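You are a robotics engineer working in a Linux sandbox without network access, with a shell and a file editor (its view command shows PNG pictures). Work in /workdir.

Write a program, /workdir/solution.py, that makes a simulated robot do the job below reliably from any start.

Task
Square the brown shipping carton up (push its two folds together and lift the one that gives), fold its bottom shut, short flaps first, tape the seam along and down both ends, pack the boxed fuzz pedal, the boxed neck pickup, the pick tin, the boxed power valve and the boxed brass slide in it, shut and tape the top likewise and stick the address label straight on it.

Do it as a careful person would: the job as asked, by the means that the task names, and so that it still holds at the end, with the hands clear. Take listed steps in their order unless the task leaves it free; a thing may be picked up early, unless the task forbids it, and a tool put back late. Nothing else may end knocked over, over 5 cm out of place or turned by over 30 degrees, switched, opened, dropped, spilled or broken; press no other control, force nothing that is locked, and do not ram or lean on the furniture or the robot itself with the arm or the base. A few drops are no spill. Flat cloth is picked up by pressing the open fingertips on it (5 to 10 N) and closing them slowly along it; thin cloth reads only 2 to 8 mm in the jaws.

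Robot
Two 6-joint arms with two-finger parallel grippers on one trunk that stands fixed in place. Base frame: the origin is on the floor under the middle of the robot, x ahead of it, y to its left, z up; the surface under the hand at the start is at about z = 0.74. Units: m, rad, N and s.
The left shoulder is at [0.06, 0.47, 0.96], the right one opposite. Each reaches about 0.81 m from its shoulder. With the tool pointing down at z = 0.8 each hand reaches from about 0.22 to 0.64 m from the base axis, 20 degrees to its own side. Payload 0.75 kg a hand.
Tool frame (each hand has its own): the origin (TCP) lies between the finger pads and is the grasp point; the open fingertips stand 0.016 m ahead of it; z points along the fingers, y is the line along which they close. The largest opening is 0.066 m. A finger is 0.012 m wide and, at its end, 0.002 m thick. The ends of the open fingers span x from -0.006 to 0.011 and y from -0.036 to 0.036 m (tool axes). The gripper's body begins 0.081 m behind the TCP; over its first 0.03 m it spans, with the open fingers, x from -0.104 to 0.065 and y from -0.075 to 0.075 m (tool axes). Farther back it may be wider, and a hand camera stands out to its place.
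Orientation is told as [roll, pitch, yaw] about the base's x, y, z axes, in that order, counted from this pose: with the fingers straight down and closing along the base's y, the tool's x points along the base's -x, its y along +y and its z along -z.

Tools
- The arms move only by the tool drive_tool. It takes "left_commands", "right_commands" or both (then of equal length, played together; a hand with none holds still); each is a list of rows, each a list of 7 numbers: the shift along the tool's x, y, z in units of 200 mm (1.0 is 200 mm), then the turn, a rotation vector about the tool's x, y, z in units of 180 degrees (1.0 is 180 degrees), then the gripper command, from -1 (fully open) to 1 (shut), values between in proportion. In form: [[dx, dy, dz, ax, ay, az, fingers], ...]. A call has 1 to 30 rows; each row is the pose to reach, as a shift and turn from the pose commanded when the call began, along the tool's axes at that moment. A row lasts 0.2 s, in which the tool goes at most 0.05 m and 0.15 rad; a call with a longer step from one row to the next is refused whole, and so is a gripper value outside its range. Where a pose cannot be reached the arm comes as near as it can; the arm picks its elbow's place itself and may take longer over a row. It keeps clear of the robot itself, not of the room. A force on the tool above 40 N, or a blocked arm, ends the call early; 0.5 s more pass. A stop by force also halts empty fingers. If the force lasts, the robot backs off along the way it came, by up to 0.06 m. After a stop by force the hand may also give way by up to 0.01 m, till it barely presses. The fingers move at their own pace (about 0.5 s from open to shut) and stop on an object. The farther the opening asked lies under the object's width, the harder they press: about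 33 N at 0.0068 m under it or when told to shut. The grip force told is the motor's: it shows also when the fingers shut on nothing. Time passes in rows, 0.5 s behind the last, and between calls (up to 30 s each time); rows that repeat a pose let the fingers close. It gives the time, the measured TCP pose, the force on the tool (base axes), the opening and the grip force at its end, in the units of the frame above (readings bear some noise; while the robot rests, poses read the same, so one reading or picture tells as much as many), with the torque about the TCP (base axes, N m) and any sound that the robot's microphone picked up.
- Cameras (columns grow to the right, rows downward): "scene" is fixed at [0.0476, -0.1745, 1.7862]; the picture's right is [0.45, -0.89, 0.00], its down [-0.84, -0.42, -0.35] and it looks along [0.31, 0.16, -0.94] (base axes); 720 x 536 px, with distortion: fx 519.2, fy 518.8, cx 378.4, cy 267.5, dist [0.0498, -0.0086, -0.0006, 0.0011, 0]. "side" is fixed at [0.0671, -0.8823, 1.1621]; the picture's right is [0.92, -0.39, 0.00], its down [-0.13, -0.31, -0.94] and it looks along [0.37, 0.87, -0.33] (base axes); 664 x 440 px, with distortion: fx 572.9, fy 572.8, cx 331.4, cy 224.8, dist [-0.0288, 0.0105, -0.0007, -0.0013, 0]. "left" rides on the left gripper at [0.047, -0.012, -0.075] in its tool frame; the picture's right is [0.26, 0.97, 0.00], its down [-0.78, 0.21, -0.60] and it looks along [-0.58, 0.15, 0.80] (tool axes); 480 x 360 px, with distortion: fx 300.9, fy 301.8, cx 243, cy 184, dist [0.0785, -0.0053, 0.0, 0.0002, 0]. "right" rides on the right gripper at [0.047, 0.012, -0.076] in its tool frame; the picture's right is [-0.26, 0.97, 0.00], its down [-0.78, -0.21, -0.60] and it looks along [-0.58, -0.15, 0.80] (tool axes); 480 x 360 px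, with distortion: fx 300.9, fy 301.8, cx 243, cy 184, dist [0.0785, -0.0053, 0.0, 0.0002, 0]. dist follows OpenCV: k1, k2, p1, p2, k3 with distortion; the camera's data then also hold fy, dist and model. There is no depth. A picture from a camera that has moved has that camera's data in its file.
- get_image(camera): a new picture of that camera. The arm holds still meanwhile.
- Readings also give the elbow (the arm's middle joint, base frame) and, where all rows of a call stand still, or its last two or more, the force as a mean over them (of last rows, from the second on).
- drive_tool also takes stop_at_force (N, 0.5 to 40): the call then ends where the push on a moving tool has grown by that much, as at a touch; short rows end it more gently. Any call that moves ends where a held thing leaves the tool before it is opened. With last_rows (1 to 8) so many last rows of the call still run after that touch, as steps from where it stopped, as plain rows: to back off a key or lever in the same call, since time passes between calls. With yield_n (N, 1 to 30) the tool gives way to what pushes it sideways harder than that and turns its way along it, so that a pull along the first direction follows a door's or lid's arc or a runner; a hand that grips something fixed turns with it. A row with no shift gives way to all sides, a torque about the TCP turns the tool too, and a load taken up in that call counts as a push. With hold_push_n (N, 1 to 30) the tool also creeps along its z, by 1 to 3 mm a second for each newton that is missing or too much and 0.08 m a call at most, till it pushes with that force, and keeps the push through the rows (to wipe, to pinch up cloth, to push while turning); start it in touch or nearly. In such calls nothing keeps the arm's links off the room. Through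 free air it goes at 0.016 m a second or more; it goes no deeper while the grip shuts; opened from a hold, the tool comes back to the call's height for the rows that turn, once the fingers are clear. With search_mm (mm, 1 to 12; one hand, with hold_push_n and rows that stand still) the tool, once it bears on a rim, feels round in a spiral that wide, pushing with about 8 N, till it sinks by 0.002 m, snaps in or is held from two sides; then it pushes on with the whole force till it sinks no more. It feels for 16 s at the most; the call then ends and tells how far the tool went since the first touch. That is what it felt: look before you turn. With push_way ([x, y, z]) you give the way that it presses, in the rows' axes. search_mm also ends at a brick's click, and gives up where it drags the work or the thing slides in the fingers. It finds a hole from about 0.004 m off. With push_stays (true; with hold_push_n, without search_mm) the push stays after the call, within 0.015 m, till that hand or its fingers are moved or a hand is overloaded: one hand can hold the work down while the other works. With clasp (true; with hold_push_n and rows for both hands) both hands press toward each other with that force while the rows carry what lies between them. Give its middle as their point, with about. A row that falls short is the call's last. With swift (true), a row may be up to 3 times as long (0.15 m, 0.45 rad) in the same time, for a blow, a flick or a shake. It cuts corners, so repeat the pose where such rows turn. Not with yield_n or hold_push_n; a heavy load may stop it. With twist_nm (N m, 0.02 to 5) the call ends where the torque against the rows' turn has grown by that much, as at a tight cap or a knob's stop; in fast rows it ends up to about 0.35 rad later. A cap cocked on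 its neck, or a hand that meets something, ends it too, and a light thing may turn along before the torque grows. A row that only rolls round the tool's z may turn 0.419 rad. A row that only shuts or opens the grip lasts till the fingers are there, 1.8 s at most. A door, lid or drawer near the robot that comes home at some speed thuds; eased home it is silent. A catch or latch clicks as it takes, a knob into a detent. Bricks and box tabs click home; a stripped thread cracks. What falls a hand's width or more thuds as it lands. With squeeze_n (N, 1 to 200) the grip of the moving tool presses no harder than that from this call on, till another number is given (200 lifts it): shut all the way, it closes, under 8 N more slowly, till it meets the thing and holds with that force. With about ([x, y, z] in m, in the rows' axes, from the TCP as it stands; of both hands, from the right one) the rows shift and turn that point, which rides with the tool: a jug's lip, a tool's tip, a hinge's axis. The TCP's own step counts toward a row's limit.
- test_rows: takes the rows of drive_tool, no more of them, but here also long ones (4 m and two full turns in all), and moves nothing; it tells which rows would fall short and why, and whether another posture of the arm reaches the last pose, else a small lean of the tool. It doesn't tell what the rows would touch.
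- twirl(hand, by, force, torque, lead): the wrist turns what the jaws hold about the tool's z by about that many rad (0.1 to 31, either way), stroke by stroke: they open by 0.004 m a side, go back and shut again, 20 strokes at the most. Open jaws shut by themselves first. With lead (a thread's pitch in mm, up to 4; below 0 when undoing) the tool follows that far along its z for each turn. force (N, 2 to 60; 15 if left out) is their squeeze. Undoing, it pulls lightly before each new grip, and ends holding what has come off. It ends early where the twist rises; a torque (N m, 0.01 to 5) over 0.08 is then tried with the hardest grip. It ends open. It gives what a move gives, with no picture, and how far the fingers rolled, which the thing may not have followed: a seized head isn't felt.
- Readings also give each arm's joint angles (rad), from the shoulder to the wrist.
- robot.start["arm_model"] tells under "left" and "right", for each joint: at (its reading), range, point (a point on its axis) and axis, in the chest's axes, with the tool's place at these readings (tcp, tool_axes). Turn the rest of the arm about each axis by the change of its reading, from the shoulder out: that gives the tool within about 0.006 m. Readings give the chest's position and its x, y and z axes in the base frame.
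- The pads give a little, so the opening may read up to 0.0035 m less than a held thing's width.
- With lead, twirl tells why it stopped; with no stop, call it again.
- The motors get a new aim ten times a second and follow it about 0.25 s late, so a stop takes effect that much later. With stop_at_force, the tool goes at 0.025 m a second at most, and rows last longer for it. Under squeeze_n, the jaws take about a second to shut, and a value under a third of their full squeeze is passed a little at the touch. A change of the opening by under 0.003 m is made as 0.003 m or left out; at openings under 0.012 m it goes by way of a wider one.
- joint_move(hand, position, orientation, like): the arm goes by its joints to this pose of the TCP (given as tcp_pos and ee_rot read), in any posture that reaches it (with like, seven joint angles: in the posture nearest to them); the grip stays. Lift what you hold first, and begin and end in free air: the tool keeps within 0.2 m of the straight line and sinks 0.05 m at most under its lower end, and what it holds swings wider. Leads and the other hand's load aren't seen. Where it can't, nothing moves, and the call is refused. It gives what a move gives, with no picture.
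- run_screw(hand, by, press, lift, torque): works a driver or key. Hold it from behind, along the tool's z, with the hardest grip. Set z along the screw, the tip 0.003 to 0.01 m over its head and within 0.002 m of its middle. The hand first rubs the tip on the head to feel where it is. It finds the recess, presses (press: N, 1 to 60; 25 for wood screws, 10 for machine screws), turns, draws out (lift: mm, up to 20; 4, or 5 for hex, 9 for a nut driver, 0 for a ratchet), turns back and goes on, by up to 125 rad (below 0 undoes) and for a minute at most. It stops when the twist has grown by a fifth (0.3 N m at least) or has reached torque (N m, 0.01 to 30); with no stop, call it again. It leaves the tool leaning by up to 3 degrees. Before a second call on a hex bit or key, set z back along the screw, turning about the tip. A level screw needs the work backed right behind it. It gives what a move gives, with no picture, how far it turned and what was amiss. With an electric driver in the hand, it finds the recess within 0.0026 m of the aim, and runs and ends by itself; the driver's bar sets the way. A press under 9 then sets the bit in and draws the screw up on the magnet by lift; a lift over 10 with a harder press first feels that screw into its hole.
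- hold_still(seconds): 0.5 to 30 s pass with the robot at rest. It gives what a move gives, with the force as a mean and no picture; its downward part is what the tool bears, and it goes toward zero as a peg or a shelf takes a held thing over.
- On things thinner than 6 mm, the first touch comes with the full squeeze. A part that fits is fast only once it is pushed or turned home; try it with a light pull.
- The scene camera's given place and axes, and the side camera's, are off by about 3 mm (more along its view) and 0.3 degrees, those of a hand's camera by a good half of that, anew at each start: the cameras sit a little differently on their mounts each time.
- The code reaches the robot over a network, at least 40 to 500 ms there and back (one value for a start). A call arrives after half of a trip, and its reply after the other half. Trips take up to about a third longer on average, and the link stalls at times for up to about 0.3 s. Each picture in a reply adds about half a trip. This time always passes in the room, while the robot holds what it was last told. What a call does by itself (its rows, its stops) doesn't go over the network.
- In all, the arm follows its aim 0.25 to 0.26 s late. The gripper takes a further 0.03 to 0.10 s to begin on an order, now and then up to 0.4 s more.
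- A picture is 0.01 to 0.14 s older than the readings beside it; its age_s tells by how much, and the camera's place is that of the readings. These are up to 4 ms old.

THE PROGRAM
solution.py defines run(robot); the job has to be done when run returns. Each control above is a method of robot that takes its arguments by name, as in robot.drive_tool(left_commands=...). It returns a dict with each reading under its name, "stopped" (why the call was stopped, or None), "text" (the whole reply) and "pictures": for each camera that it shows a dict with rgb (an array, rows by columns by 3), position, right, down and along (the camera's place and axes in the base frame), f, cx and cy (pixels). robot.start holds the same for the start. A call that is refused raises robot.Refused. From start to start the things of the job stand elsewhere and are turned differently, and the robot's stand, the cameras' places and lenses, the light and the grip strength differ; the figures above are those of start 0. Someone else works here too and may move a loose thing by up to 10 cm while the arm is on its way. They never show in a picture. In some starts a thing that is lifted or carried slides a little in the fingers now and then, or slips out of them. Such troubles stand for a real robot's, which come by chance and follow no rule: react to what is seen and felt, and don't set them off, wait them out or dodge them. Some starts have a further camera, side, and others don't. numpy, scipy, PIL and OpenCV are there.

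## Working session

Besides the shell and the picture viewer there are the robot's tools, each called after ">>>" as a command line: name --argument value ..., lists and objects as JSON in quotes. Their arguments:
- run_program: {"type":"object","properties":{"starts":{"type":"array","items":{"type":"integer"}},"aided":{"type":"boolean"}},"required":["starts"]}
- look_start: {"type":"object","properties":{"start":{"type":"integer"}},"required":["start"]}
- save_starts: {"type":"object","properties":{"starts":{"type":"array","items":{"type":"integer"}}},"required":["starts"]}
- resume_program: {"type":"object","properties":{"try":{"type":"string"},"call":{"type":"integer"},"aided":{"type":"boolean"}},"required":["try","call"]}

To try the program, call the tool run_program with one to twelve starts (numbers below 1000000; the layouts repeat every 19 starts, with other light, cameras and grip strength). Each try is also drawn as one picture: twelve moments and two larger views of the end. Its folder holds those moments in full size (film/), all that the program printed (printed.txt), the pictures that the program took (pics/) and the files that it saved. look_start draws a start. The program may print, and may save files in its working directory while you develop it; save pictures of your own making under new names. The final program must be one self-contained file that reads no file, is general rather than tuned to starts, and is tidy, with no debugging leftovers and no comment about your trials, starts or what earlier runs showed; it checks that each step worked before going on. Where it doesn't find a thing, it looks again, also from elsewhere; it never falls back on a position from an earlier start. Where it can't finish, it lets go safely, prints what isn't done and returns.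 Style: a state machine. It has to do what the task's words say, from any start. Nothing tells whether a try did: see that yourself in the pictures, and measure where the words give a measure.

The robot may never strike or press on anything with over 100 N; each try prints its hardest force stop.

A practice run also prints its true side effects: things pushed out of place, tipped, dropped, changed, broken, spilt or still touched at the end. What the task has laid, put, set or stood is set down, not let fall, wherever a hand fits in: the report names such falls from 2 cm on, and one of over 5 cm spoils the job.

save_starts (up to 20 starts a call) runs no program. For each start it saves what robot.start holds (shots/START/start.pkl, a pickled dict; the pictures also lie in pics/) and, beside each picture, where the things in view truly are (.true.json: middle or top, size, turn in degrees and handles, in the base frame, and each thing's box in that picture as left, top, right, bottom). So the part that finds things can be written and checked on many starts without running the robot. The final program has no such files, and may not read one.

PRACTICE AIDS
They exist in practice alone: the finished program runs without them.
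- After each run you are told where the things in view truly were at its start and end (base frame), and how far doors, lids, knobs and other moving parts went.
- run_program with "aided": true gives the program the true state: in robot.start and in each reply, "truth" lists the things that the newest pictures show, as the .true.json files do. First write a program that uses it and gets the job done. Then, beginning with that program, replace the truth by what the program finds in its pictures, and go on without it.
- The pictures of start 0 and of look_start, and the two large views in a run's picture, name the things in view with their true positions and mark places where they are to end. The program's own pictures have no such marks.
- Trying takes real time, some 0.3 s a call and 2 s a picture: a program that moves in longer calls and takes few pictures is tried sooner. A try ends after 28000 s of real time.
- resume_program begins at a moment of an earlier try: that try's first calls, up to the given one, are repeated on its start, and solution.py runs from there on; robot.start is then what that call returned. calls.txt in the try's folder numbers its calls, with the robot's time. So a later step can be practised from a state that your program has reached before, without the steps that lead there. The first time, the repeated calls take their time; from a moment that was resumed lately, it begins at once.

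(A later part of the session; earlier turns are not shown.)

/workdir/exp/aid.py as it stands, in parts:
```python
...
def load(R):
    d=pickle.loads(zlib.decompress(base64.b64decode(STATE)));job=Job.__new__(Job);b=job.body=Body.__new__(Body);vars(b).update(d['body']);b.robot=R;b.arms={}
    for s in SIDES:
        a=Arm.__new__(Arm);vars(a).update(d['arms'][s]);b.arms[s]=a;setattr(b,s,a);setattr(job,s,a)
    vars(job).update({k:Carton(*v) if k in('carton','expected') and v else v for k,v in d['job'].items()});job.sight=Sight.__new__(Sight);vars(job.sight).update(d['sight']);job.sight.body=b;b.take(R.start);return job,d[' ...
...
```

```bash
cd /workdir; cat exp/aid.py exp/v4.py; cat build.py; cat sm.sh lg.sh
```

```text
import pickle,base64,zlib,traceback,os
STATE=None;FROM=None;UNTIL=None;TRUE=True;VERB=0
np.set_printoptions(precision=3,suppress=True,linewidth=200)
LOG=open('log.txt','w');NAMES=dict(pickup='boxed neck pickup',slide='boxed brass slide',pedal='boxed fuzz pedal',valve='boxed power valve',tin='pick tin')
def log(*a): print(*a,file=LOG);LOG.flush()
def say(*a): print(*a);log(*a)
def truth(r):
    t=r.get('truth',[]); t=t['things'] if isinstance(t,dict) else t
    return {o['name'].replace('brown shipping carton','c'):o for o in t}
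def flaps(T): return ' '.join('%s=%.0f'%(k[2:].replace(' flap','').replace(' bottom','B').replace(' top','T').replace(' wall','W'),o['now']) for k,o in sorted(T.items()) if 'now' in o and abs(o['now'])>.6)
class Spy:
    def __init__(s,r): s.r=r;s.n=0;s.T={};s.start=r.start;s.Refused=r.Refused;s.t=r.start['time_s']
    def get_image(s,camera):
        s.n+=1;r=s.r.get_image(camera=camera);s.T.update(truth(r));s.last=truth(r);return r
    def __getattr__(s,k):
        def f(**kw):
            r=getattr(s.r,k)(**kw);s.n+=1;s.t=r.get('time_s',s.t)
            if 'left_tcp_pos' in r:
                fr=[x for x in traceback.extract_stack() if x.name not in('f','play','line','both','swing','settle','fingers','move','roll','bear')][-1]
                s.job.body.left.read(r);s.job.body.right.read(r)
                log('%3d %6.1f %s:%d'%(s.n,s.t,fr.name,fr.lineno),*['| %s%s e%s F%s g%.4f'%(a[0],m.tip,((m.tip-apply(m.aim,Z*TIP))*1e3).round().astype(int),m.force.round().astype(int),m.opening) for a,m in s.job.body.arms.items() if a+'_commands' in kw],r.get('heard',''),r['stopped'] or '')
                if VERB and fr.name in VERB.split() and not any(x.name in('settle','swing') for x in traceback.extract_stack()):
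                    s.T={}
                    for c in s.cams: s.get_image(c)
                    c=s.T.get('c',{});log('      #%d'%s.n,flaps(s.T),'|',c.get('centre'),c.get('yaw'),c.get('tilt'))
            return r
        return f
def peek(job,tag='',cams=('scene','side')):
    R=job.body.robot;R.T={}
    for c in cams:
        if c!='side' or 'side' in job.cams: R.get_image(c)
    c=R.T.get('c',{});say('  @',R.n,tag,flaps(R.T),'|',c.get('centre'),c.get('yaw'),c.get('tilt'));return R.T
def views_with_truth(sight,kind,cams=('scene','left','right'),guess=None):
    R=sight.body.robot;R.T={};V=[sight.body.look(c) for c in cams]
    if sight.side and len(cams)==3 and 'c' not in R.T: R.get_image('side')
    sight.known.update(R.T)
    if not os.environ.get('DRY'): pickle.dump(dict(kind=kind,views=[vars(v) for v in V],truth=R.T,guess=guess,q={s:(a.q+a.offset,a.opening) for s,a in sight.body.arms.items()}),open('see_%05d_%s.pkl'%(R.t*10,kind),'wb'))
    return R.T
def body_of(T):
    if 'c' in T: return T['c']
    o=T['c inside'];y=o['yaw']*DEG;p=np.array(o.get('top') or o['centre']);return dict(centre=list(p+.043*vec(-np.sin(y),np.cos(y),0)),yaw=o['yaw'])
def near_yaw(yaw,guess): return yaw_of(guess)+wrap(yaw-yaw_of(guess),np.pi)
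def rack_of(T):
    w=[o['now'] for k,o in T.items() if k in('c left wall','c right wall')];return w[0]*DEG if w else np.pi/2
def true_carton(T,guess):
    c=body_of(T);r=rack_of(T);z=c['centre'][2];tilt=c.get('tilt',0);lying=tilt<45 or tilt>135
    now=lambda n,e,d=0: T.get('c %s %s flap'%(n,e),{}).get('now',d)
    stance=('side' if max(now(n,'bottom') for n in('front','back','left','right'))>60 or (guess.stance in('side','bottom') and guess.flaps[0]>60) or guess.stance=='side' else 'tube') if lying else 'bottom' if z>.83 else 'top'
    if 'c left wall' not in T and 'c right wall' not in T: r=np.pi-T['c back wall']['now']*DEG if 'c back wall' in T else guess.rack*DEG
    F=flat_frame(*c['centre'][:2],LEVELS[stance],near_yaw((c['yaw']+90)*DEG,guess.pose))
    if lying: return Carton(stance,F@frame((0,-.072*np.cos(r),0)),r/DEG)
    up=stance=='top';F=F@frame(.072*vec(np.sin(r)*(-1 if up else 1),-np.cos(r),0))
    return Carton(stance,F,180-r/DEG if up else r/DEG,tuple(now(n,stance,d) for n,d in zip((('back','front') if up else('front','back'))+('left','right'),guess.flaps)))
class TrueSight:
    known={}
    def __init__(s,body): s.body=body;s.side='side' in body.robot.start['pictures']
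    def tray(s,views):
        T=s.known=s.body.robot.T;o=T.get('order tray');p=o['centre'][:2] if o else np.array(T['boxed fuzz pedal']['centre'][:2])-(.085,.035)
        if not os.environ.get('DRY'): pickle.dump(dict(kind='survey',views=[vars(v) for v in views],truth=T),open('see_survey.pkl','wb'))
        return flat_frame(*p,TABLE,0)
    def carton(s,expected,last):
        T=views_with_truth(s,'carton',guess=tuple(expected));C=true_carton(T,expected)
        log('  carton',C.stance,C.pose[:2,3],round(yaw_of(C.pose)/DEG),round(C.rack),np.round(C.flaps),'off',(inv(expected.pose)@C.pose)[:2,3],T.get('c',{}).get('tilt'));return C
    def gun(s,guess):
        o=views_with_truth(s,'gun',('scene','right')).get('red tape gun') or s.known['red tape gun'];log('  gun',o['centre'],o['yaw'],o['tilt']);return flat_frame(*o['centre'][:2],.769,o['yaw']*DEG)
    def good(s,name,guess,near=False):
        o=(views_with_truth(s,'good_'+name,('left',),guess).get(NAMES[name]) if near else None) or s.known[NAMES[name]];F=flat_frame(*o['centre'][:2],o['foot_top_z'][1],o['yaw']*DEG)
        if near:
            F=flat_frame(*F[:3,3],near_yaw(yaw_of(F),guess))
            if gap(F,guess)[0]>.003: say('  MOVED',name,F[:3,3]-guess[:3,3])
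        return F
    def held_gun(s,guess):
        o=views_with_truth(s,'heldgun',('scene','right'),guess).get('red tape gun');log('  heldgun',o,guess[:3,3]);return guess
    def label(s,guess):
        o=views_with_truth(s,'label',('scene','right')).get('address label') or s.known['address label'];return flat_frame(*o['centre'],(o['yaw']+90)*DEG)
    def held_label(s,guess):
        o=views_with_truth(s,'held',('scene','left'),guess).get('address label') or s.known['address label'];F=flat_frame(*o['centre'],(o['yaw']+90)*DEG);log('  held',o,(inv(guess)@F)[:3,3],yaw_of(inv(guess)@F)/DEG);return F
def lab(job,tag,cams=('side','left')):
    R=job.body.robot;R.T={}
    for c in cams: R.get_image(c)
    o=R.T.get('address label',{});say('  @',R.n,tag,{k:v for k,v in o.items() if k in('centre','yaw','tilt','foot_top_z')},job.right.tip.round(3),job.right.opening)
def dump(job,state):
    b=job.body;R=b.robot;b.robot=None;rep=b.reply;b.reply=None
    d=dict(job={k:(tuple(v) if isinstance(v,Carton) else v) for k,v in vars(job).items() if k not in('body','left','right','sight')},body={k:v for k,v in vars(b).items() if k not in('left','right','arms')},arms={s:vars(a) for s,a in b.arms.items()},sight={k:v for k,v in vars(job.sight).items() if k not in('body','views')},state=state,t=R.t)
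    if not os.environ.get('DRY'): pickle.dump(d,open('st_%05d_%s.pkl'%(round(R.t*10),state),'wb'))
    b.robot=R;b.reply=rep
def load(R):
    d=pickle.loads(zlib.decompress(base64.b64decode(STATE)));job=Job.__new__(Job);b=job.body=Body.__new__(Body);vars(b).update(d['body']);b.robot=R;b.arms={}
    for s in SIDES:
        a=Arm.__new__(Arm);vars(a).update(d['arms'][s]);b.arms[s]=a;setattr(b,s,a);setattr(job,s,a)
    vars(job).update({k:Carton(*v) if k in('carton','expected') and v else v for k,v in d['job'].items()});job.sight=Sight.__new__(Sight);vars(job.sight).update(d['sight']);job.sight.body=b;b.take(R.start);return job,d['state']
def run(robot):
    global Sight
    if TRUE: Sight=TrueSight
    R=Spy(robot)
    if STATE: job,name=load(R)
    else: job,name=Job(R),'survey';job.cams=list(robot.start['pictures'])
    state=getattr(job,FROM or name);first=True;count=collections.Counter();R.job=job;R.cams=[c for c in('scene','side') if c in job.cams]
    while state:
        if state.__name__!='inspect': dump(job,state.__name__)
        count[state.__name__]+=1
        if count[state.__name__]>dict(inspect=60,pack=7).get(state.__name__,4): say('TOO OFTEN',state.__name__);break
        if UNTIL and not first and state.__name__ in UNTIL.split(): break
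        log('==',state.__name__,R.t);first=False
        if os.environ.get('DRY'): robot.state=state.__name__;robot.job=job
        try: state=state()
        except Trouble as e:
            say('TROUBLE',e,[(x.name,x.lineno) for x in traceback.extract_tb(e.__traceback__)][1:3]);peek(job)
            if os.environ.get('DRY'): raise
            break
    if hasattr(job,'agreed') and not STATE: log('agreed',job.agreed,*[a.offset/DEG for a in job.body.arms.values()])
def strad(angle,height,back=0.,aside=0.,y=.068):
    hand = touching(leaning(Y, 35, -X, (-WIDE, y, height)), Z)
    return turned(hand, Y * angle * DEG, vec(-WIDE, 0, -BOARD)) @ frame((0, aside, -back))
def trial(self,deep,y,force,slope):
    body, move, (stance, stand, _, (near, far, *shorts)) = self.body, self.move, self.carton
    most, start = 120, max(0, min(shorts) - 5)
    S=lambda a,h,b=0.,s=0.: strad(a,h,b,s,y)
    def short_flaps(angle, radius, lift=0.0):
        return [stand @ on_short_flap(sign, angle, radius, lift) for sign in (1, -1)]
    body.swing(*(shifted(hand, Z * 0.05) for hand in short_flaps(start, 0.055, 0.08)), openings=dict(left=0, right=0))
    body.both(short_flaps(start, 0.055, 0.03), free=True)
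    body.settle()
    body.both(*(short_flaps(angle, 0.055 - angle / 8000) for angle in np.linspace(start, most, 9)), speed=0.08,pushes=down(left=3, right=3))
    move([on_short_flap(1, 90, 0.045, 0.002), on_short_flap(1, 55, 0.05, 0.02)],[on_short_flap(-1, most - 12, 0.042)], speed=0.12, pushes=down(right=3))
    roll = np.clip(near, 0, 30)
    move([shifted(on_short_flap(1, 55, 0.05, 0.02), Y * 0.06), shifted(S(roll, 0.05), Y * 0.07),S(roll, 0.045)], openings=dict(left=0.03), free=True)
    body.settle(sides=["left"])
    move([S(roll, -0.007)], speed=0.06, pushes=down(left=4))
    move([S(max(roll, 12), -0.007), S(max(roll, 25), deep-.001)], speed=0.08, rows=3,openings=dict(left=[0.02, 0.014]), pushes=down(left=3))
    move([S(30, deep)], rows=5, openings=dict(left=0), pushes=down(left=3), squeeze_n=20)
    move([S(40, deep), S(52, deep)], speed=0.08, pushes=down(left=4))
    peek(self,'pinch')
    move(right=[on_short_flap(-1, 90, 0.042, 0.01), shifted(on_short_flap(-1, 90, 0.042, 0.07), -Y * 0.03),on_near_flap(46, 0.05, -0.1), on_near_flap(46, 0.035)], openings=dict(right=0.032), free=True)
    self.body.settle(sides=["right"])
    self.move(right=[on_near_flap(46, 0.003)], speed=0.05)
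    self.move(right=[on_near_flap(49, -0.002)], rows=4, openings=dict(right=0.014), pushes=down(right=force))
    self.body.bear(self.right, -Z * force)
    peek(self,'fork')
    move([S(50, deep, aside=0.005)], rows=4, openings=dict(left=0.02))
    for back in (.01,.02,.04,.08):
        move([S(50, deep, back, .005-min(back,.05)*slope)], speed=0.03,openings=dict(left=.02+min(back,.05)*slope*2))
        say('     back',back,((self.left.tip-apply(self.left.aim,Z*TIP))*1e3).round(),self.left.force.round())
    peek(self,'out')
    body.line(shifted(self.left.aim, Z * 0.04 + Y * 0.04),[shifted(self.right.aim,(-.01,0,.02)), stand @ on_near_flap(30, 0.06, -0.12)],speed=0.08, openings=dict(right=0.03), free=True)
    self.expect(stance, stand, flaps=(27, far, 88, 80))
def trials(self):
    for v in ((-.006,.068,5,.27),(-.001,.056,5,.27),(-.001,.068,5,.27),(-.006,.068,5,.5),(.003,.05,5,.27)):
        say('== variant',v);trial(self,*v)
        while self.inspect()==self.true_up: self.true_up()
Job.trials=trials
# build.py            -> final solution.py
# build.py aid [exp/x.py] [st=run/prefix] [FROM=.. UNTIL=.. TRUE=0]
import sys,glob,base64,zlib,pickle,os
s=''.join(open(f).read() for f in sorted(glob.glob('src/*.py')))
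open('lib.py','w').write(s)
if len(sys.argv)>1:
    s+='\n'+open('exp/aid.py').read()
    for a in sys.argv[2:]:
        if a.startswith('st='):
            r,n=a[3:].split('/');f=sorted(glob.glob('runs/%s/st_*%s*.pkl'%(r.replace(':','_start') if ':' in r else r+'*',n)))[0];d=pickle.load(open(f,'rb'))
            s+='\nSTATE=%r\n'%base64.b64encode(zlib.compress(open(f,'rb').read()))
            calls=[l.split() for l in open(os.path.dirname(f)+'/calls.txt')]
            print(f,'-> resume',os.path.basename(os.path.dirname(f)),'call',[c[0] for c in calls if abs(float(c[1])-d['t'])<.051 and c[3]!='get_image'])
        elif '=' in a:
            k,v=a.split('=');s+='\n%s=%r\n'%(k,int(v) if v.isdigit() else v)
        else: s+='\n'+open(a).read()
open('solution.py','w').write(s)
for d in runs/$1*; do echo "## $d"; grep -h "^==\|  carton\|heldgun\|TROUBLE\|TOO\|MOVED" $d/log.txt | grep -v "== inspect" | sed -e "s/{'name.*'centre'//" -e "s/'size.*'yaw'//" -e "s/'foot_top.*}//" -e 's/ off.*//' -e 's/  */ /g' -e 's/0\.\([0-9]\)/.\1/g' -e 's/\. / /g' -e 's/ carton//' -e 's/\[ *-*0 -*0 -*0 -*0\.\]//' -e 's/\[0 0 0 0\]//'| awk '/^==/{printf "\n%s:",$2;next}{printf "%s",$0}' | tail -n ${2:-40} | cut -c1-230 | paste -sd'|' ; done
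# lg.sh run:start state occurrence [from to]
awk -v s="$2" -v n="${3:-1}" '/^==/{on=0; if($2==s && ++c==n) on=1} on' runs/${1/:/_start}/log.txt | sed -e 's/  */ /g' -e 's/0\.\([0-9]\)/.\1/g' -e 's/\[ /[/g' -e 's/ \]/]/g' -e 's/^ //' -e 's/the commanded pose.*//' | cut -d' ' -f1,3- | sed -n "${4:-1},${5:-999}p" | cut -c1-150
```

```bash
cd /workdir; sed -i 's/S(50, deep, aside=0.005)/S(50, deep, 0, .005)/' exp/v4.py; python3 build.py aid exp/v4.py st=073:16/fold_short FROM=trials; SRC=0 python3 dry.py 16 2>&1 | tail -5; bash lg.sh 073:0 tape 1
```

```text
runs/073_start16/st_01475_fold_short.pkl -> resume 073_start16 call ['89']
start 16 [0.33  0.372] dry ok: 211 s, 97 calls
== 253.3
164 tape:1025 | l[.311 .027 .986] e[2 -2 0] F[0 -1 2] g.0659 
165 tape:1027 | l[.31 .028 .985] e[0 -1 -1] F[2 -6 0] g.0659 
166 tape:1027 | l[.31 .031 .985] e[0 2 -1] F[0 0 -3] g.0659 
167 tape:1027 | l[.31 .03 .987] e[0 1 1] F[0 0 -1] g.0659 
168 tape:1028 | l[.309 .028 .918] e[0 -1 2] F[-1 0 14] g.0405 
169 take_gun:992 | r[.394 -.263 .954] e[0 3 2] F[0 0 2] g.0657 
gun -.246, .769] 6.0 0
172 take_gun:998 | r[.281 -.269 .823] e[2 0 2] F[4 2 -3] g.0396 
173 take_gun:999 | r[.278 -.269 .822] e[0 0 1] F[1 0 2] g.0396 
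174 take_gun:1000 | r[.279 -.267 .753] e[1 2 2] F[0 1 2] g.0396 
175 take_gun:1001 | r[.277 -.27 .738] e[-1 -1 -1] F[1 0 2] g.0336 
176 take_gun:1003 | r[.277 -.271 .738] e[-1 -1 -1] F[2 2 -4] g.0336 
177 take_gun:1004 | r[.294 -.269 .74] e[2 -1 1] F[-3 -2 1] g.0336 
178 take_gun:1005 | r[.295 -.269 .74] e[2 -1 1] F[-1 -2 2] g.0218 
179 take_gun:1007 | r[.31 -.267 1.036] e[-2 -1 -5] F[1 1 -6] g.0218 
180 tape:1047 | r[.539 -.148 1.165] e[1 -1 -5] F[-4 -1 -4] g.0218 
181 tape:1047 | r[.503 -.131 1.151] e[1 0 -6] F[-5 -1 -5] g.0218 
heldgun 'red tape gun', 'centre': [.522, -.116, 1.107], 'size': [.307, .125, .058], 'yaw': 65.0, 'tilt': 135, 'foot_top_z': [.975, 1.24], 'handles': [
184 tape:1049 | r[.536 -.036 1.05] e[0 1 -2] F[1 0 -1] g.0218 
185 lay:1042 | r[.505 -.012 1.047] e[-14 17 -6] F[6 4 -7] g.0218 
186 lay:1042 | r[.502 -.012 1.053] e[-17 17 -8] F[0 0 -7] g.0218 
187 lay:1042 | r[.496 -.007 1.058] e[-22 23 -8] F[0 1 -8] g.0218 
188 lay:1042 | r[.494 -.003 1.042] e[-25 26 -1] F[1 0 -2] g.0218 
189 lay:1042 | r[.486 .001 1.054] e[-32 31 -8] F[1 1 -9] g.0218 
TROUBLE tape does not take [('tape', 1052), ('lay', 1044)]
@ backB=90 backW=93 frontB=90 leftB=90 leftW=87 rightB=90 | [.347, -.067, .861] -23.0 90
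agreed 2014, 'right': 1018, 'scene': 472} [1.145 .252 -.182 -1.919 -1.978 -2.002] [.648 1.166 -.52 -3.539 1.324 -1.312]
```

```bash
cd /workdir; for s in 4 13; do echo "#### $s"; bash lg.sh 073:$s tape 1; done; echo "### 8"; bash lg.sh 073:8 tape 2
```

```text
#### 4
== 355.1
234 tape:1025 | l[.357 .028 .988] e[0 0 2] F[0 -1 2] g.0656 
235 tape:1027 | l[.356 .028 .984] e[-1 0 -2] F[-1 1 -1] g.0656 
236 tape:1027 | l[.357 .027 .984] e[0 -1 -2] F[1 0 -2] g.0656 
237 tape:1027 | l[.359 .03 .986] e[2 2 0] F[1 0 -2] g.0656 
238 tape:1028 | l[.357 .025 .919] e[0 -2 3] F[-4 2 15] g.0406 
239 take_gun:992 | r[.556 -.271 .951] e[1 2 -1] F[-9 -2 -2] g.0656 
gun -.246, .769] 1.0 0
242 take_gun:998 | r[.443 -.264 .822] e[2 1 1] F[5 2 -2] g.0398 
243 take_gun:999 | r[.44 -.264 .822] e[-1 1 1] F[5 3 -2] g.0398 
244 take_gun:999 | r[.439 -.267 .821] e[-1 -2 0] F[-4 -3 2] g.0398 
245 take_gun:999 | r[.442 -.264 .821] e[1 0 0] F[-5 -1 1] g.0398 
246 take_gun:1000 | r[.442 -.263 .752] e[2 2 1] F[2 1 2] g.0398 
247 take_gun:1001 | r[.441 -.266 .743] e[0 -1 4] F[-3 -3 14] g.0333 
248 take_gun:1003 | r[.439 -.267 .743] e[-2 -2 -1] F[2 1 -2] g.0337 
249 take_gun:1004 | r[.455 -.266 .746] e[1 -1 1] F[-6 -3 2] g.0337 
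250 take_gun:1005 | r[.456 -.265 .745] e[2 -1 1] F[-4 -2 3] g.0218 
251 take_gun:1007 | r[.473 -.265 1.04] e[-1 0 -1] F[-7 -2 -7] g.0218 
252 tape:1047 | r[.627 -.176 1.173] e[2 0 -6] F[8 3 -4] g.0218 
253 tape:1047 | r[.547 -.134 1.152] e[1 2 -5] F[7 3 -5] g.0218 
heldgun 'red tape gun', 'centre': [.56, -.16, 1.119], 'size': [.307, .125, .058], 'yaw': 5.0, 'tilt': 91, 'foot_top_z': [.963, 1.275], 'handles': [[.5
256 tape:1049 | r[.583 -.043 1.053] e[0 -1 0] F[1 1 -2] g.0218 
257 lay:1042 | r[.568 -.036 1.05] e[3 -2 -3] F[13 2 -6] g.0219 
258 lay:1042 | r[.567 -.035 1.055] e[2 -1 -5] F[4 -2 -8] g.0221 
259 lay:1042 | r[.563 -.032 1.061] e[-2 3 -6] F[6 -2 -8] g.0230 
260 lay:1042 | r[.561 -.029 1.046] e[-4 5 3] F[5 -2 0] g.0230 
261 lay:1042 | r[.558 -.026 1.056] e[-6 8 -6] F[7 -4 -9] g.0238 
TROUBLE tape does not take [('tape', 1052), ('lay', 1044)]
@ backB=90 backW=93 frontB=90 leftB=90 leftW=87 rightB=90 | [.393, -.069, .861] -24.0 90
agreed 2044, 'right': 1694, 'scene': 549} [1.159 .218 -.118 -3.02 .437 -1.398] [.546 .132 .06 -1.929 1.457 -1.341]
#### 13
== 411.0
255 tape:1025 | l[.313 -.003 .987] e[1 1 1] F[-1 -1 3] g.0661 
256 tape:1027 | l[.311 -.004 .984] e[-1 0 -2] F[0 -4 0] g.0661 
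257 tape:1027 | l[.312 -.004 .985] e[1 0 -1] F[0 -4 -2] g.0661 
258 tape:1028 | l[.313 -.003 .92] e[1 1 4] F[-2 2 15] g.0418 
259 take_gun:992 | r[.497 -.37 .952] e[1 3 -1] F[-7 0 -1] g.0658 
gun -.344, .769] -1.0 0
262 take_gun:998 | r[.384 -.359 .822] e[2 2 1] F[5 2 -1] g.0400 
263 take_gun:999 | r[.382 -.36 .821] e[0 2 0] F[4 2 -1] g.0400 
264 take_gun:999 | r[.381 -.362 .821] e[-1 0 0] F[-2 0 1] g.0400 
265 take_gun:1000 | r[.383 -.361 .752] e[2 0 1] F[1 0 2] g.0400 
266 take_gun:1001 | r[.381 -.362 .741] e[0 -1 2] F[-2 0 12] g.0336 
267 take_gun:1003 | r[.38 -.362 .741] e[-1 -1 -1] F[2 2 -3] g.0339 
268 take_gun:1004 | r[.397 -.361 .743] e[1 0 0] F[-5 0 2] g.0339 
269 take_gun:1005 | r[.398 -.361 .743] e[2 1 0] F[-3 -1 5] g.0200 
270 take_gun:1007 | r[.413 -.362 1.037] e[-3 -1 -4] F[1 0 -7] g.0200 
271 tape:1047 | r[.555 -.207 1.167] e[1 -2 -3] F[0 1 -3] g.0200 
272 tape:1047 | r[.501 -.173 1.153] e[3 -3 -4] F[2 2 -2] g.0200 
heldgun 'red tape gun', 'centre': [.505, -.203, 1.102], 'size': [.307, .125, .058], 'yaw': 35.0, 'tilt': 93, 'foot_top_z': [.945, 1.259], 'handles': [
275 tape:1049 | r[.537 -.077 1.05] e[1 1 -2] F[0 0 -1] g.0200 
276 lay:1042 | r[.521 -.072 1.05] e[3 -3 -3] F[11 1 -6] g.0203 
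277 lay:1042 | r[.52 -.071 1.054] e[2 -1 -6] F[7 -2 -8] g.0206 
278 lay:1042 | r[.519 -.07 1.06] e[0 -1 -7] F[6 -3 -9] g.0209 rip 
279 lay:1042 | r[.517 -.067 1.077] e[-1 2 -6] F[4 -2 -8] g.0209 rip 
280 tape:1053 | r[.501 -.062 1.116] e[5 -4 -1] F[8 2 -4] g.0200 
281 lay:1042 | r[.491 -.063 1.114] e[9 -10 2] F[9 0 2] g.0203 rip 
282 lay:1042 | r[.459 -.048 1.112] e[13 -12 -1] F[9 -1 1] g.0223 
283 lay:1042 | r[.453 -.045 1.111] e[14 -13 -1] F[10 0 0] g.0226 
284 lay:1042 | r[.448 -.043 1.11] e[14 -13 -3] F[10 1 0] g.0232 
285 lay:1042 | r[.461 -.045 1.089] e[6 -5 -24] F[-2 -5 -4] g.0232 rip 
286 lay:1042 | r[.436 -.038 1.093] e[24 -19 -19] F[13 0 -5] g.0244 
287 lay:1042 | r[.431 -.036 1.093] e[27 -20 -20] F[13 0 -6] g.0249 
288 lay:1042 | r[.424 -.033 1.091] e[26 -20 -21] F[14 0 -4] g.0258 
289 lay:1042 | r[.431 -.032 1.089] e[10 -8 -24] F[0 -5 -4] g.0258 
290 lay:1042 | r[.425 -.033 1.086] e[23 -18 -26] F[14 1 -4] g.0258 
TROUBLE tape does not take [('tape', 1055), ('lay', 1044)]
@ backB=90 backW=93 frontB=90 leftB=90 leftW=87 rightB=90 | [.342, -.103, .863] -25.0 90
agreed 2063, 'right': 1632, 'scene': 612} [-.915 -.025 -.425 2.088 .719 -1.506] [1.211 .105 -.354 -2.85 -.423 -.483]
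### 8
== 672.7
454 tape:1025 | l[.317 .077 .917] e[2 2 -1] F[0 0 2] g.0658 
455 tape:1027 | l[.315 .074 .917] e[1 0 -1] F[0 0 -3] g.0658 
456 tape:1027 | l[.315 .075 .917] e[0 0 -1] F[1 -5 -2] g.0658 
457 tape:1028 | l[.315 .075 .851] e[1 1 3] F[-5 6 17] g.0396 
458 take_gun:992 | r[.495 -.165 .951] e[-1 2 -2] F[-6 -6 -2] g.0655 
gun -.149, .769] 6.0 0
461 take_gun:998 | r[.385 -.17 .821] e[1 3 0] F[4 4 -2] g.0396 
462 take_gun:999 | r[.384 -.172 .821] e[0 1 0] F[4 5 -1] g.0396 
463 take_gun:1000 | r[.386 -.174 .752] e[3 -1 1] F[1 0 2] g.0396 
464 take_gun:1001 | r[.384 -.174 .739] e[1 -2 0] F[-1 0 10] g.0338 
465 take_gun:1003 | r[.381 -.177 .739] e[-2 -4 -2] F[0 1 -2] g.0338 
466 take_gun:1004 | r[.397 -.172 .741] e[0 -1 1] F[-5 -3 2] g.0336 
467 take_gun:1005 | r[.398 -.171 .742] e[1 -1 1] F[-3 -3 2] g.0216 
468 take_gun:1007 | r[.415 -.17 1.037] e[-2 -1 -4] F[-6 -4 -6] g.0216 
469 tape:1047 | r[.544 -.118 1.159] e[1 -1 -4] F[5 4 -5] g.0216 
470 tape:1047 | r[.493 -.102 1.155] e[0 -1 -3] F[6 5 -4] g.0216 
heldgun 'red tape gun', 'centre': [.495, -.137, 1.107], 'size': [.307, .125, .058], 'yaw': 41.0, 'tilt': 94, 'foot_top_z': [.95, 1.264], 'handles': [[
473 tape:1049 | r[.535 -.011 .984] e[1 0 0] F[1 0 0] g.0216 
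474 lay:1042 | r[.518 -.001 .984] e[1 1 -1] F[9 2 -7] g.0219 rip 
475 lay:1042 | r[.515 -0. 1.011] e[-2 1 -3] F[4 -1 -8] g.0219 
476 lay:1042 | r[.513 .002 1.018] e[-4 3 -5] F[3 -2 -9] g.0221 rip 
477 tape:1053 | r[.496 .011 1.044] e[0 0 -5] F[6 4 -6] g.0216 
478 lay:1042 | r[.49 .01 1.042] e[8 -7 -2] F[8 3 -1] g.0216 rip 
479 lay:1042 | r[.461 .024 1.042] e[14 -12 -3] F[9 2 -2] g.0228 
480 lay:1042 | r[.457 .026 1.042] e[17 -14 -3] F[10 1 1] g.0230 
481 lay:1042 | r[.453 .028 1.041] e[18 -14 -4] F[8 -1 0] g.0237 
482 lay:1042 | r[.463 .025 1.026] e[7 -6 -19] F[1 -3 -2] g.0237 rip 
483 lay:1042 | r[.429 .042 1.039] e[16 -12 -6] F[8 1 -1] g.0253 rip 
484 lay:1042 | r[.374 .075 1.05] e[-4 2 6] F[4 4 2] g.0205 snap 
485 lay:1042 | r[.367 .078 1.05] e[-4 1 6] F[2 3 4] g.0205 
486 lay:1042 | r[.363 .08 1.05] e[-3 0 6] F[5 3 4] g.0205 
487 lay:1042 | r[.374 .076 1.05] e[-13 8 7] F[-3 -2 7] g.0205 
488 lay:1042 | r[.368 .077 1.05] e[-2 0 6] F[4 3 6] g.0205 
TROUBLE tape does not take [('tape', 1055), ('lay', 1044)]
@ backT=90 backW=92 frontB=90 frontT=90 leftB=90 leftT=90 leftW=88 rightT=90 rightW=88 | [.413, .104, .792] -28.0 90
agreed 1753, 'right': 1355, 'scene': 509} [.009 .268 -.117 -1.955 .557 -.716] [-.219 .219 -.479 2.123 -1.49 1.564]
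```

```bash
cd /workdir; ls runs/073_start13 runs/073_start13/film; ls runs/073_start13/pics | tail -8; cat mont.py; bash lg.sh 073:8 tape 1 20 60
```

```text
runs/073_start13:
calls.txt
film
film.png
log.txt
pics
printed.txt
see_00299_gun.pkl
see_00411_carton.pkl
see_00550_carton.pkl
see_01014_carton.pkl
see_01353_carton.pkl
see_01908_carton.pkl
see_02091_carton.pkl
see_02595_carton.pkl
see_02781_carton.pkl
see_03306_carton.pkl
see_03461_carton.pkl
see_03898_carton.pkl
see_04110_carton.pkl
see_04227_gun.pkl
see_04457_heldgun.pkl
see_survey.pkl
solution.py
st_00000_survey.pkl
st_00411_centre.pkl
st_00550_square.pkl
st_01014_stand_up.pkl
st_01353_fold_short.pkl
st_01908_true_up.pkl
st_02091_fold_short.pkl
st_02595_true_up.pkl
st_02781_fold_short.pkl
st_03306_true_up.pkl
st_03461_fold_long.pkl
st_03898_turn_to_tape.pkl
st_04110_tape.pkl

runs/073_start13/film:
00_0s.png
01_36s.png
02_66s.png
03_88s.png
04_121s.png
05_169s.png
06_224s.png
07_295s.png
08_390s.png
09_411s.png
10_446s.png
11_471s.png
309_scene.json
309_scene.png
310_right.json
310_right.png
328_scene.json
328_scene.png
329_side.json
329_side.png
import sys
from PIL import Image,ImageDraw
out=sys.argv[1];cols=int(sys.argv[2]);w=int(sys.argv[3]);fs=sys.argv[4:]
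ims=[Image.open(f).convert('RGB') for f in fs]
ims=[i.resize((w,int(i.height*w/i.width)),Image.LANCZOS) for i in ims]
h=max(i.height for i in ims);rows=(len(ims)+cols-1)//cols
W=Image.new('RGB',(w*cols,h*rows))
for k,i in enumerate(ims):
    ImageDraw.Draw(i).text((3,3),fs[k].split('/')[-1][:-4],fill=(0,255,0))
    W.paste(i,((k%cols)*w,(k//cols)*h))
W.save(out)
188 tape:1049 | r[.536 0. 1.052] e[0 1 -1] F[1 1 -1] g.0200 
189 lay:1042 | r[.522 .005 1.051] e[4 -2 -2] F[11 3 -7] g.0200 
190 lay:1042 | r[.521 .006 1.056] e[2 -1 -4] F[7 -1 -8] g.0205 rip 
191 lay:1042 | r[.518 .007 1.078] e[0 0 -5] F[4 -1 -8] g.0205 rip 
192 tape:1053 | r[.498 .016 1.116] e[2 -1 -1] F[7 5 -3] g.0198 
193 lay:1042 | r[.487 .018 1.118] e[5 -5 6] F[5 2 2] g.0198 rip 
194 lay:1042 | r[.442 .043 1.119] e[-4 2 6] F[5 3 2] g.0198 rip 
195 lay:1042 | r[.405 .059 1.118] e[-6 2 6] F[5 5 3] g.0196 rip 
196 lay:1042 | r[.369 .076 1.118] e[-7 2 6] F[4 4 2] g.0196 rip 
197 tape:1056 | l[.295 .081 .947] e[1 0 0] F[2 -4 -2] g.0400 
198 tape:1057 | l[.399 .127 .956] e[1 -1 0] F[-5 3 0] g.0400 
199 tape:1059 | l[.385 .099 .932] e[-1 -2 1] F[0 0 1] g.0400 
200 tape:1060 | l[.385 .101 .93] e[0 0 0] F[4 -3 -1] g.0400 
201 tape:1061 | l[.384 .103 .915] e[-2 2 -1] F[-5 4 16] g.0398 
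202 lay:1042 | r[.315 .1 1.112] e[-7 2 6] F[2 0 6] g.0196 rip 
203 lay:1042 | r[.265 .123 1.102] e[-7 1 4] F[0 -5 3] g.0196 rip 
204 lay:1042 | r[.214 .146 1.087] e[-6 0 3] F[0 -5 3] g.0196 rip 
205 tape:1064 | r[.158 .19 1.022] e[-6 -1 -4] F[0 -8 -4] g.0196 
206 lay:1042 | r[.164 .189 1.013] e[-5 0 -6] F[-5 2 -2] g.0198 rip 
207 lay:1042 | r[.165 .189 .984] e[-4 0 -6] F[-6 4 -1] g.0198 rip 
208 tape:1067 | r[.178 .165 1.174] e[-5 1 -7] F[0 1 -8] g.0198 snap 
209 tape:1068 | l[.461 .266 1.035] e[0 2 -1] F[-6 1 -2] g.0400 
210 tape:1069 | r[.178 .165 1.176] e[-5 1 -5] F[0 1 -7] g.0198 
211 return_gun:1011 | r[.414 -.171 1.042] e[0 -2 1] F[-6 -5 -8] g.0196 
212 return_gun:1012 | r[.391 -.166 .764] e[-1 4 3] F[0 0 -2] g.0196 
213 return_gun:1014 | r[.39 -.167 .744] e[1 3 3] F[0 -1 2] g.0196 
214 return_gun:1015 | r[.389 -.168 .741] e[-1 2 0] F[-1 -1 1] g.0405 
215 return_gun:1016 | r[.388 -.169 .939] e[-2 0 -2] F[0 -1 -2] g.0405 
```

```bash
cd /workdir; grep -h heldgun runs/073*/log.txt | sed -e "s/{'name.*'centre'//" -e "s/'size.*'yaw'//" | cut -c1-330; ls runs/073_start4/pics | tail -6; ls runs/073_start0/pics | tail -6; cat crop.py
```

```text
  heldgun : [0.522, -0.116, 1.107], : 65.0, 'tilt': 135, 'foot_top_z': [0.975, 1.24], 'handles': [[0.478, -0.17, 1.173]]} [ 0.509 -0.165  1.109]
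  heldgun : [0.505, -0.203, 1.102], : 35.0, 'tilt': 93, 'foot_top_z': [0.945, 1.259], 'handles': [[0.485, -0.199, 1.195]]} [ 0.506 -0.207  1.111]
  heldgun : [0.56, -0.16, 1.119], : 5.0, 'tilt': 91, 'foot_top_z': [0.963, 1.275], 'handles': [[0.541, -0.154, 1.212]]} [ 0.553 -0.167  1.11 ]
  heldgun : [0.504, -0.131, 1.106], : 50.0, 'tilt': 95, 'foot_top_z': [0.949, 1.263], 'handles': [[0.482, -0.131, 1.198]]} [ 0.506 -0.129  1.112]
  heldgun : [0.495, -0.137, 1.107], : 41.0, 'tilt': 94, 'foot_top_z': [0.95, 1.264], 'handles': [[0.474, -0.134, 1.2]]} [ 0.497 -0.136  1.112]
289_right.json
289_right.png
296_scene.json
296_scene.png
297_side.json
297_side.png
212_right.json
212_right.png
219_scene.json
219_scene.png
220_side.json
220_side.png
import sys
from PIL import Image
f,x0,y0,x1,y1,s,o=sys.argv[1],*map(int,sys.argv[2:6]),float(sys.argv[6]),sys.argv[7]
im=Image.open(f).crop((x0,y0,x1,y1)); im=im.resize((int(im.width*s),int(im.height*s)),Image.LANCZOS); im.save(o)
```

```bash
cd /workdir; python3 mont.py v/a.png 2 700 runs/073_start4/pics/296_scene.png runs/073_start4/pics/297_side.png runs/073_start13/pics/328_scene.png runs/073_start13/pics/329_side.png
```

```text
(no output)
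```

View /workdir/v/a.png

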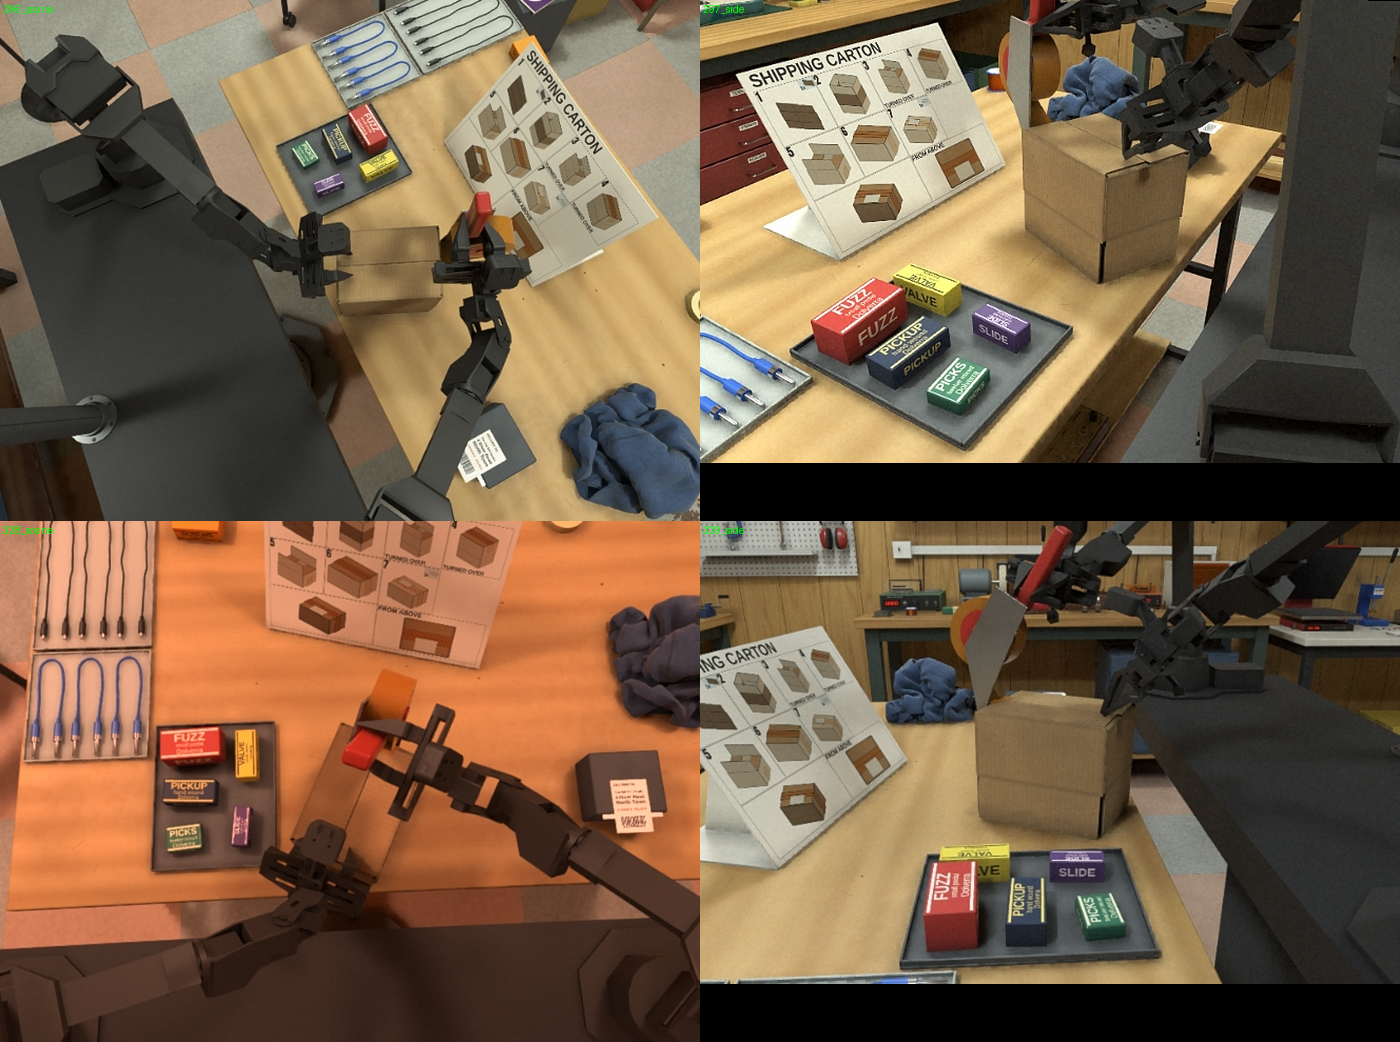

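>>> resume_program --try "073_start16" --call 89 --aided true

```text
start 16: the program ran to its end; ended at 491 s after 209 calls; force stops 0; side effects: none; picture: runs/074_start16/film.png
truly, at the start (base frame, m): brown shipping carton middle [0.267, 0.125, 0.742], turned -73.0 degrees; boxed fuzz pedal middle [0.415, 0.407, 0.768], turned -88.0 degrees; brown shipping carton inside top [0.224, 0.113, 0.813], turned -73.0 degrees; boxed neck pickup middle [0.332, 0.412, 0.759], turned -93.0 degrees; pick tin middle [0.25, 0.422, 0.754], turned -85.0 degrees; boxed power valve middle [0.395, 0.309, 0.762], turned 1.0 degrees; boxed brass slide middle [0.265, 0.32, 0.759], turned -4.0 degrees; address label middle [0.262, -0.35, 0.815], turned -90.0 degrees; brown shipping carton back wall middle [0.307, -0.009, 0.751], turned to 178.0 degrees (shut 90.0, open 0.0); brown shipping carton back bottom flap middle [0.224, -0.033, 0.751], turned to 0.0 degrees (shut 90.0, open 0.0); brown shipping carton back top flap middle [0.39, 0.016, 0.751], turned to 0.0 degrees (shut 90.0, open 0.0); brown shipping carton left wall middle [0.258, 0.154, 0.748], turned to 2.0 degrees (shut 90.0, open 0.0); brown shipping carton front bottom flap middle [0.184, 0.101, 0.742], turned to 0.0 degrees (shut 90.0, open 0.0); brown shipping carton front top flap middle [0.349, 0.15, 0.742], turned to 0.0 degrees (shut 90.0, open 0.0); brown shipping carton left bottom flap middle [0.179, 0.131, 0.748], turned to 0.0 degrees (shut 90.0, open 0.0); brown shipping carton left top flap middle [0.337, 0.178, 0.748], turned to 0.0 degrees (shut 90.0, open 0.0)
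truly, at the end (base frame, m): brown shipping carton middle [0.315, 0.001, 0.861], turned -89.0 degrees; boxed fuzz pedal middle [0.415, 0.407, 0.768], turned -88.0 degrees; brown shipping carton inside top [0.387, 0.002, 0.906], turned -89.0 degrees; boxed neck pickup middle [0.332, 0.412, 0.759], turned -93.0 degrees; pick tin middle [0.25, 0.422, 0.754], turned -85.0 degrees; boxed power valve middle [0.395, 0.309, 0.762], turned 1.0 degrees; boxed brass slide middle [0.265, 0.32, 0.759], turned -4.0 degrees; address label middle [0.262, -0.35, 0.815], turned -90.0 degrees; brown shipping carton right bottom flap middle [0.39, -0.068, 0.914], turned to 80.0 degrees (shut 90.0, open 0.0); brown shipping carton left bottom flap middle [0.385, 0.065, 0.909], turned to 88.0 degrees (shut 90.0, open 0.0); brown shipping carton right wall middle [0.389, -0.103, 0.861], turned to 87.4 degrees (shut 90.0, open 0.0); brown shipping carton left wall middle [0.386, 0.1, 0.861], turned to 87.4 degrees (shut 90.0, open 0.0); brown shipping carton front bottom flap middle [0.334, 0.001, 0.943], turned to 30.4 degrees (shut 90.0, open 0.0); brown shipping carton back bottom flap middle [0.459, -0.004, 0.948], turned to -0.1 degrees (shut 90.0, open 0.0); label feeder middle [0.3, -0.35, 0.777], turned -90.0 degrees; red tape gun middle [0.357, -0.211, 0.769], turned -1.0 degrees
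truly, parts that move: brown shipping carton back wall turns from 90 (shut) to 0 (open) degrees: 178 at the start, 45 to 178 on the way, 92.6 at the end; brown shipping carton back bottom flap turns from 90 (shut) to 0 (open) degrees: 0 at the start, -1.4 to 0 on the way, -0.1 at the end; brown shipping carton back top flap turns from 90 (shut) to 0 (open) degrees: 0 at the start, -1.7 to 0.2 on the way, 0.2 at the end; brown shipping carton left wall turns from 90 (shut) to 0 (open) degrees: 2 at the start, 2 to 135 on the way, 87.4 at the end; brown shipping carton front bottom flap turns from 90 (shut) to 0 (open) degrees: 0 at the start, -1.5 to 57.2 on the way, 30.4 at the end; brown shipping carton front top flap turns from 90 (shut) to 0 (open) degrees: 0 at the start, -0.3 to 4.7 on the way, 0.6 at the end; brown shipping carton left bottom flap turns from 90 (shut) to 0 (open) degrees: 0 at the start, 0 to 118.5 on the way, 88 at the end; brown shipping carton left top flap turns from 90 (shut) to 0 (open) degrees: 0 at the start, 0 to 0 on the way, 0 at the end
 leftW=87 rightB=86 rightW=87 | [0.303, 0.001, 0.861] -89.0 90
     back 0.01 [-5. -7.  2.] [-5. -2. -2.]
     back 0.02 [-8. -8.  1.] [-6. -1.  0.]
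     back 0.04 [2. 1. 2.] [-5.  3.  0.]
     back 0.08 [ 2. -1.  1.] [-6.  3.  1.]
  @ 32 out backB=-1 backW=92 frontB=57 leftB=88 leftW=88 rightB=86 rightW=88 | [0.31, 0.006, 0.861] -94.0 90
== variant (-0.001, 0.056, 5, 0.27)
  @ 52 pinch backB=-1 backW=91 frontB=48 leftB=89 leftW=89 rightB=101 rightW=89 | [0.326, 0.0, 0.865] -91.0 91
  @ 61 fork backB=-1 backW=91 frontB=48 leftB=88 leftW=89 rightB=85 rightW=89 | [0.329, -0.001, 0.863] -91.0 91
     back 0.01 [-4. -5.  1.] [-6.  2.  1.]
     back 0.02 [-0. -2.  2.] [-6.  2.  2.]
     back 0.04 [ 2. -0. -0.] [-6.  4.  0.]
     back 0.08 [ 2.  0. -1.] [-6.  2.  0.]
  @ 68 out backB=-1 backW=92 frontB=46 leftB=88 leftW=88 rightB=85 rightW=88 | [0.332, -0.001, 0.861] -91.0 90
== variant (-0.001, 0.068, 5, 0.27)
  @ 101 pinch backB=-1 backW=92 frontB=48 leftB=88 leftW=88 rightB=101 rightW=88 | [0.31, 0.001, 0.861] -90.0 90
  @ 110 fork backB=-1 backW=93 frontB=54 leftB=89 leftW=87 rightB=85 rightW=87 | [0.311, 0.0, 0.861] -90.0 90
     back 0.01 [-6. -4.  1.] [-6.  1. -2.]
     back 0.02 [-8. -5.  0.] [-7. -1. -3.]
     back 0.04 [0. 1. 3.] [-6.  4.  1.]
     back 0.08 [ 0. -1.  2.] [-6.  3. -0.]
  @ 117 out backB=-1 backW=93 frontB=54 leftB=89 leftW=87 rightB=85 rightW=87 | [0.323, 0.01, 0.862] -100.0 90
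== variant (-0.006, 0.068, 5, 0.5)
  @ 139 pinch backB=-1 backW=93 frontB=52 leftB=91 leftW=87 rightB=103 rightW=87 | [0.324, 0.007, 0.861] -98.0 90
  @ 147 fork backB=-1 backW=93 frontB=55 leftB=91 leftW=87 rightB=85 rightW=87 | [0.323, 0.006, 0.861] -99.0 90
     back 0.01 [-9. -4.  5.] [-9.  3.  4.]
     back 0.02 [-14.  -8.   7.] [-10.   1.   5.]
     back 0.04 [-16. -12.  11.] [-9.  0.  7.]
     back 0.08 [-1.  2. -1.] [-7.  2. -1.]
  @ 154 out backB=-1 backW=93 frontB=36 leftB=96 leftW=87 rightB=81 rightW=87 | [0.35, 0.007, 0.861] -100.0 90
== variant (0.003, 0.05, 5, 0.27)
  @ 188 pinch backW=91 frontB=49 leftB=88 leftW=89 rightB=103 rightW=89 | [0.309, 0.002, 0.864] -90.0 91
  @ 197 fork backW=92 frontB=51 frontT=1 leftB=90 leftW=88 rightB=86 rightW=88 | [0.311, 0.001, 0.864] -90.0 91
     back 0.01 [ 1. -1.  3.] [-4.  4. -0.]
     back 0.02 [ 1. -2.  3.] [-5.  4.  0.]
     back 0.04 [ 1. -1.  2.] [-5.  3. -0.]
     back 0.08 [-0. -1.  2.] [-6.  3.  0.]
  @ 204 out backW=93 frontB=39 leftB=88 leftW=87 rightB=82 rightW=87 | [0.315, 0.001, 0.861] -89.0 90
```

```bash
cd /workdir
head -5 runs/074_start16/printed.txt; grep -n "carton\|==" runs/074_start16/log.txt | cut -c1-150; python3 -c "
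import pickle;s=pickle.load(open('shots/0/start.pkl','rb'));print(s['arm_model']['right']['range'])"
```

```text
== variant (-0.006, 0.068, 5, 0.27)
  @ 16 pinch backB=-1 backW=91 frontB=47 leftB=92 leftW=89 rightB=99 rightW=89 | [0.303, 0.002, 0.861] -88.0 90
  @ 25 fork backB=-1 backW=93 frontB=56 leftB=91 leftW=87 rightB=86 rightW=87 | [0.303, 0.001, 0.861] -89.0 90
     back 0.01 [-5. -7.  2.] [-5. -2. -2.]
     back 0.02 [-8. -8.  1.] [-6. -1.  0.]
1:== trials 147.5
2:== variant (-0.006, 0.068, 5, 0.27)
38:  carton bottom [ 0.394 -0.002] 0 88 [30. -1. 87. 81.] off [ 0.02  -0.004] 90
39:== variant (-0.001, 0.056, 5, 0.27)
74:  carton bottom [ 0.408 -0.003] 0 88 [30. -1. 87. 81.] off [ 0.014 -0.002] 90
84:  carton bottom [ 0.382 -0.   ] 0 88 [29. -1. 87. 81.] off [ 0.002 -0.   ] 90
85:== variant (-0.001, 0.068, 5, 0.27)
121:  carton bottom [ 0.398 -0.006] -8 87 [30. -1. 88. 80.] off [ 0.016 -0.006] 90
122:== variant (-0.006, 0.068, 5, 0.5)
158:  carton bottom [ 0.417 -0.009] -10 87 [30. -1. 88. 80.] off [0.02 0.  ] 90
168:  carton bottom [0.38 0.  ] 0 87 [30. -0. 88. 80.] off [-0.  0.] 90
169:== variant (0.003, 0.05, 5, 0.27)
206:  carton bottom [ 0.387 -0.001] 1 87 [30. -0. 88. 80.] off [ 0.007 -0.001] 90
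[[-3.05433, 3.05433], [-1.81514, 1.22173], [0.0, 0.0], [0.03491, 3.10669], [-3.05433, 3.05433], [-1.8326, 2.19911], [-3.05433, 3.05433]]
```

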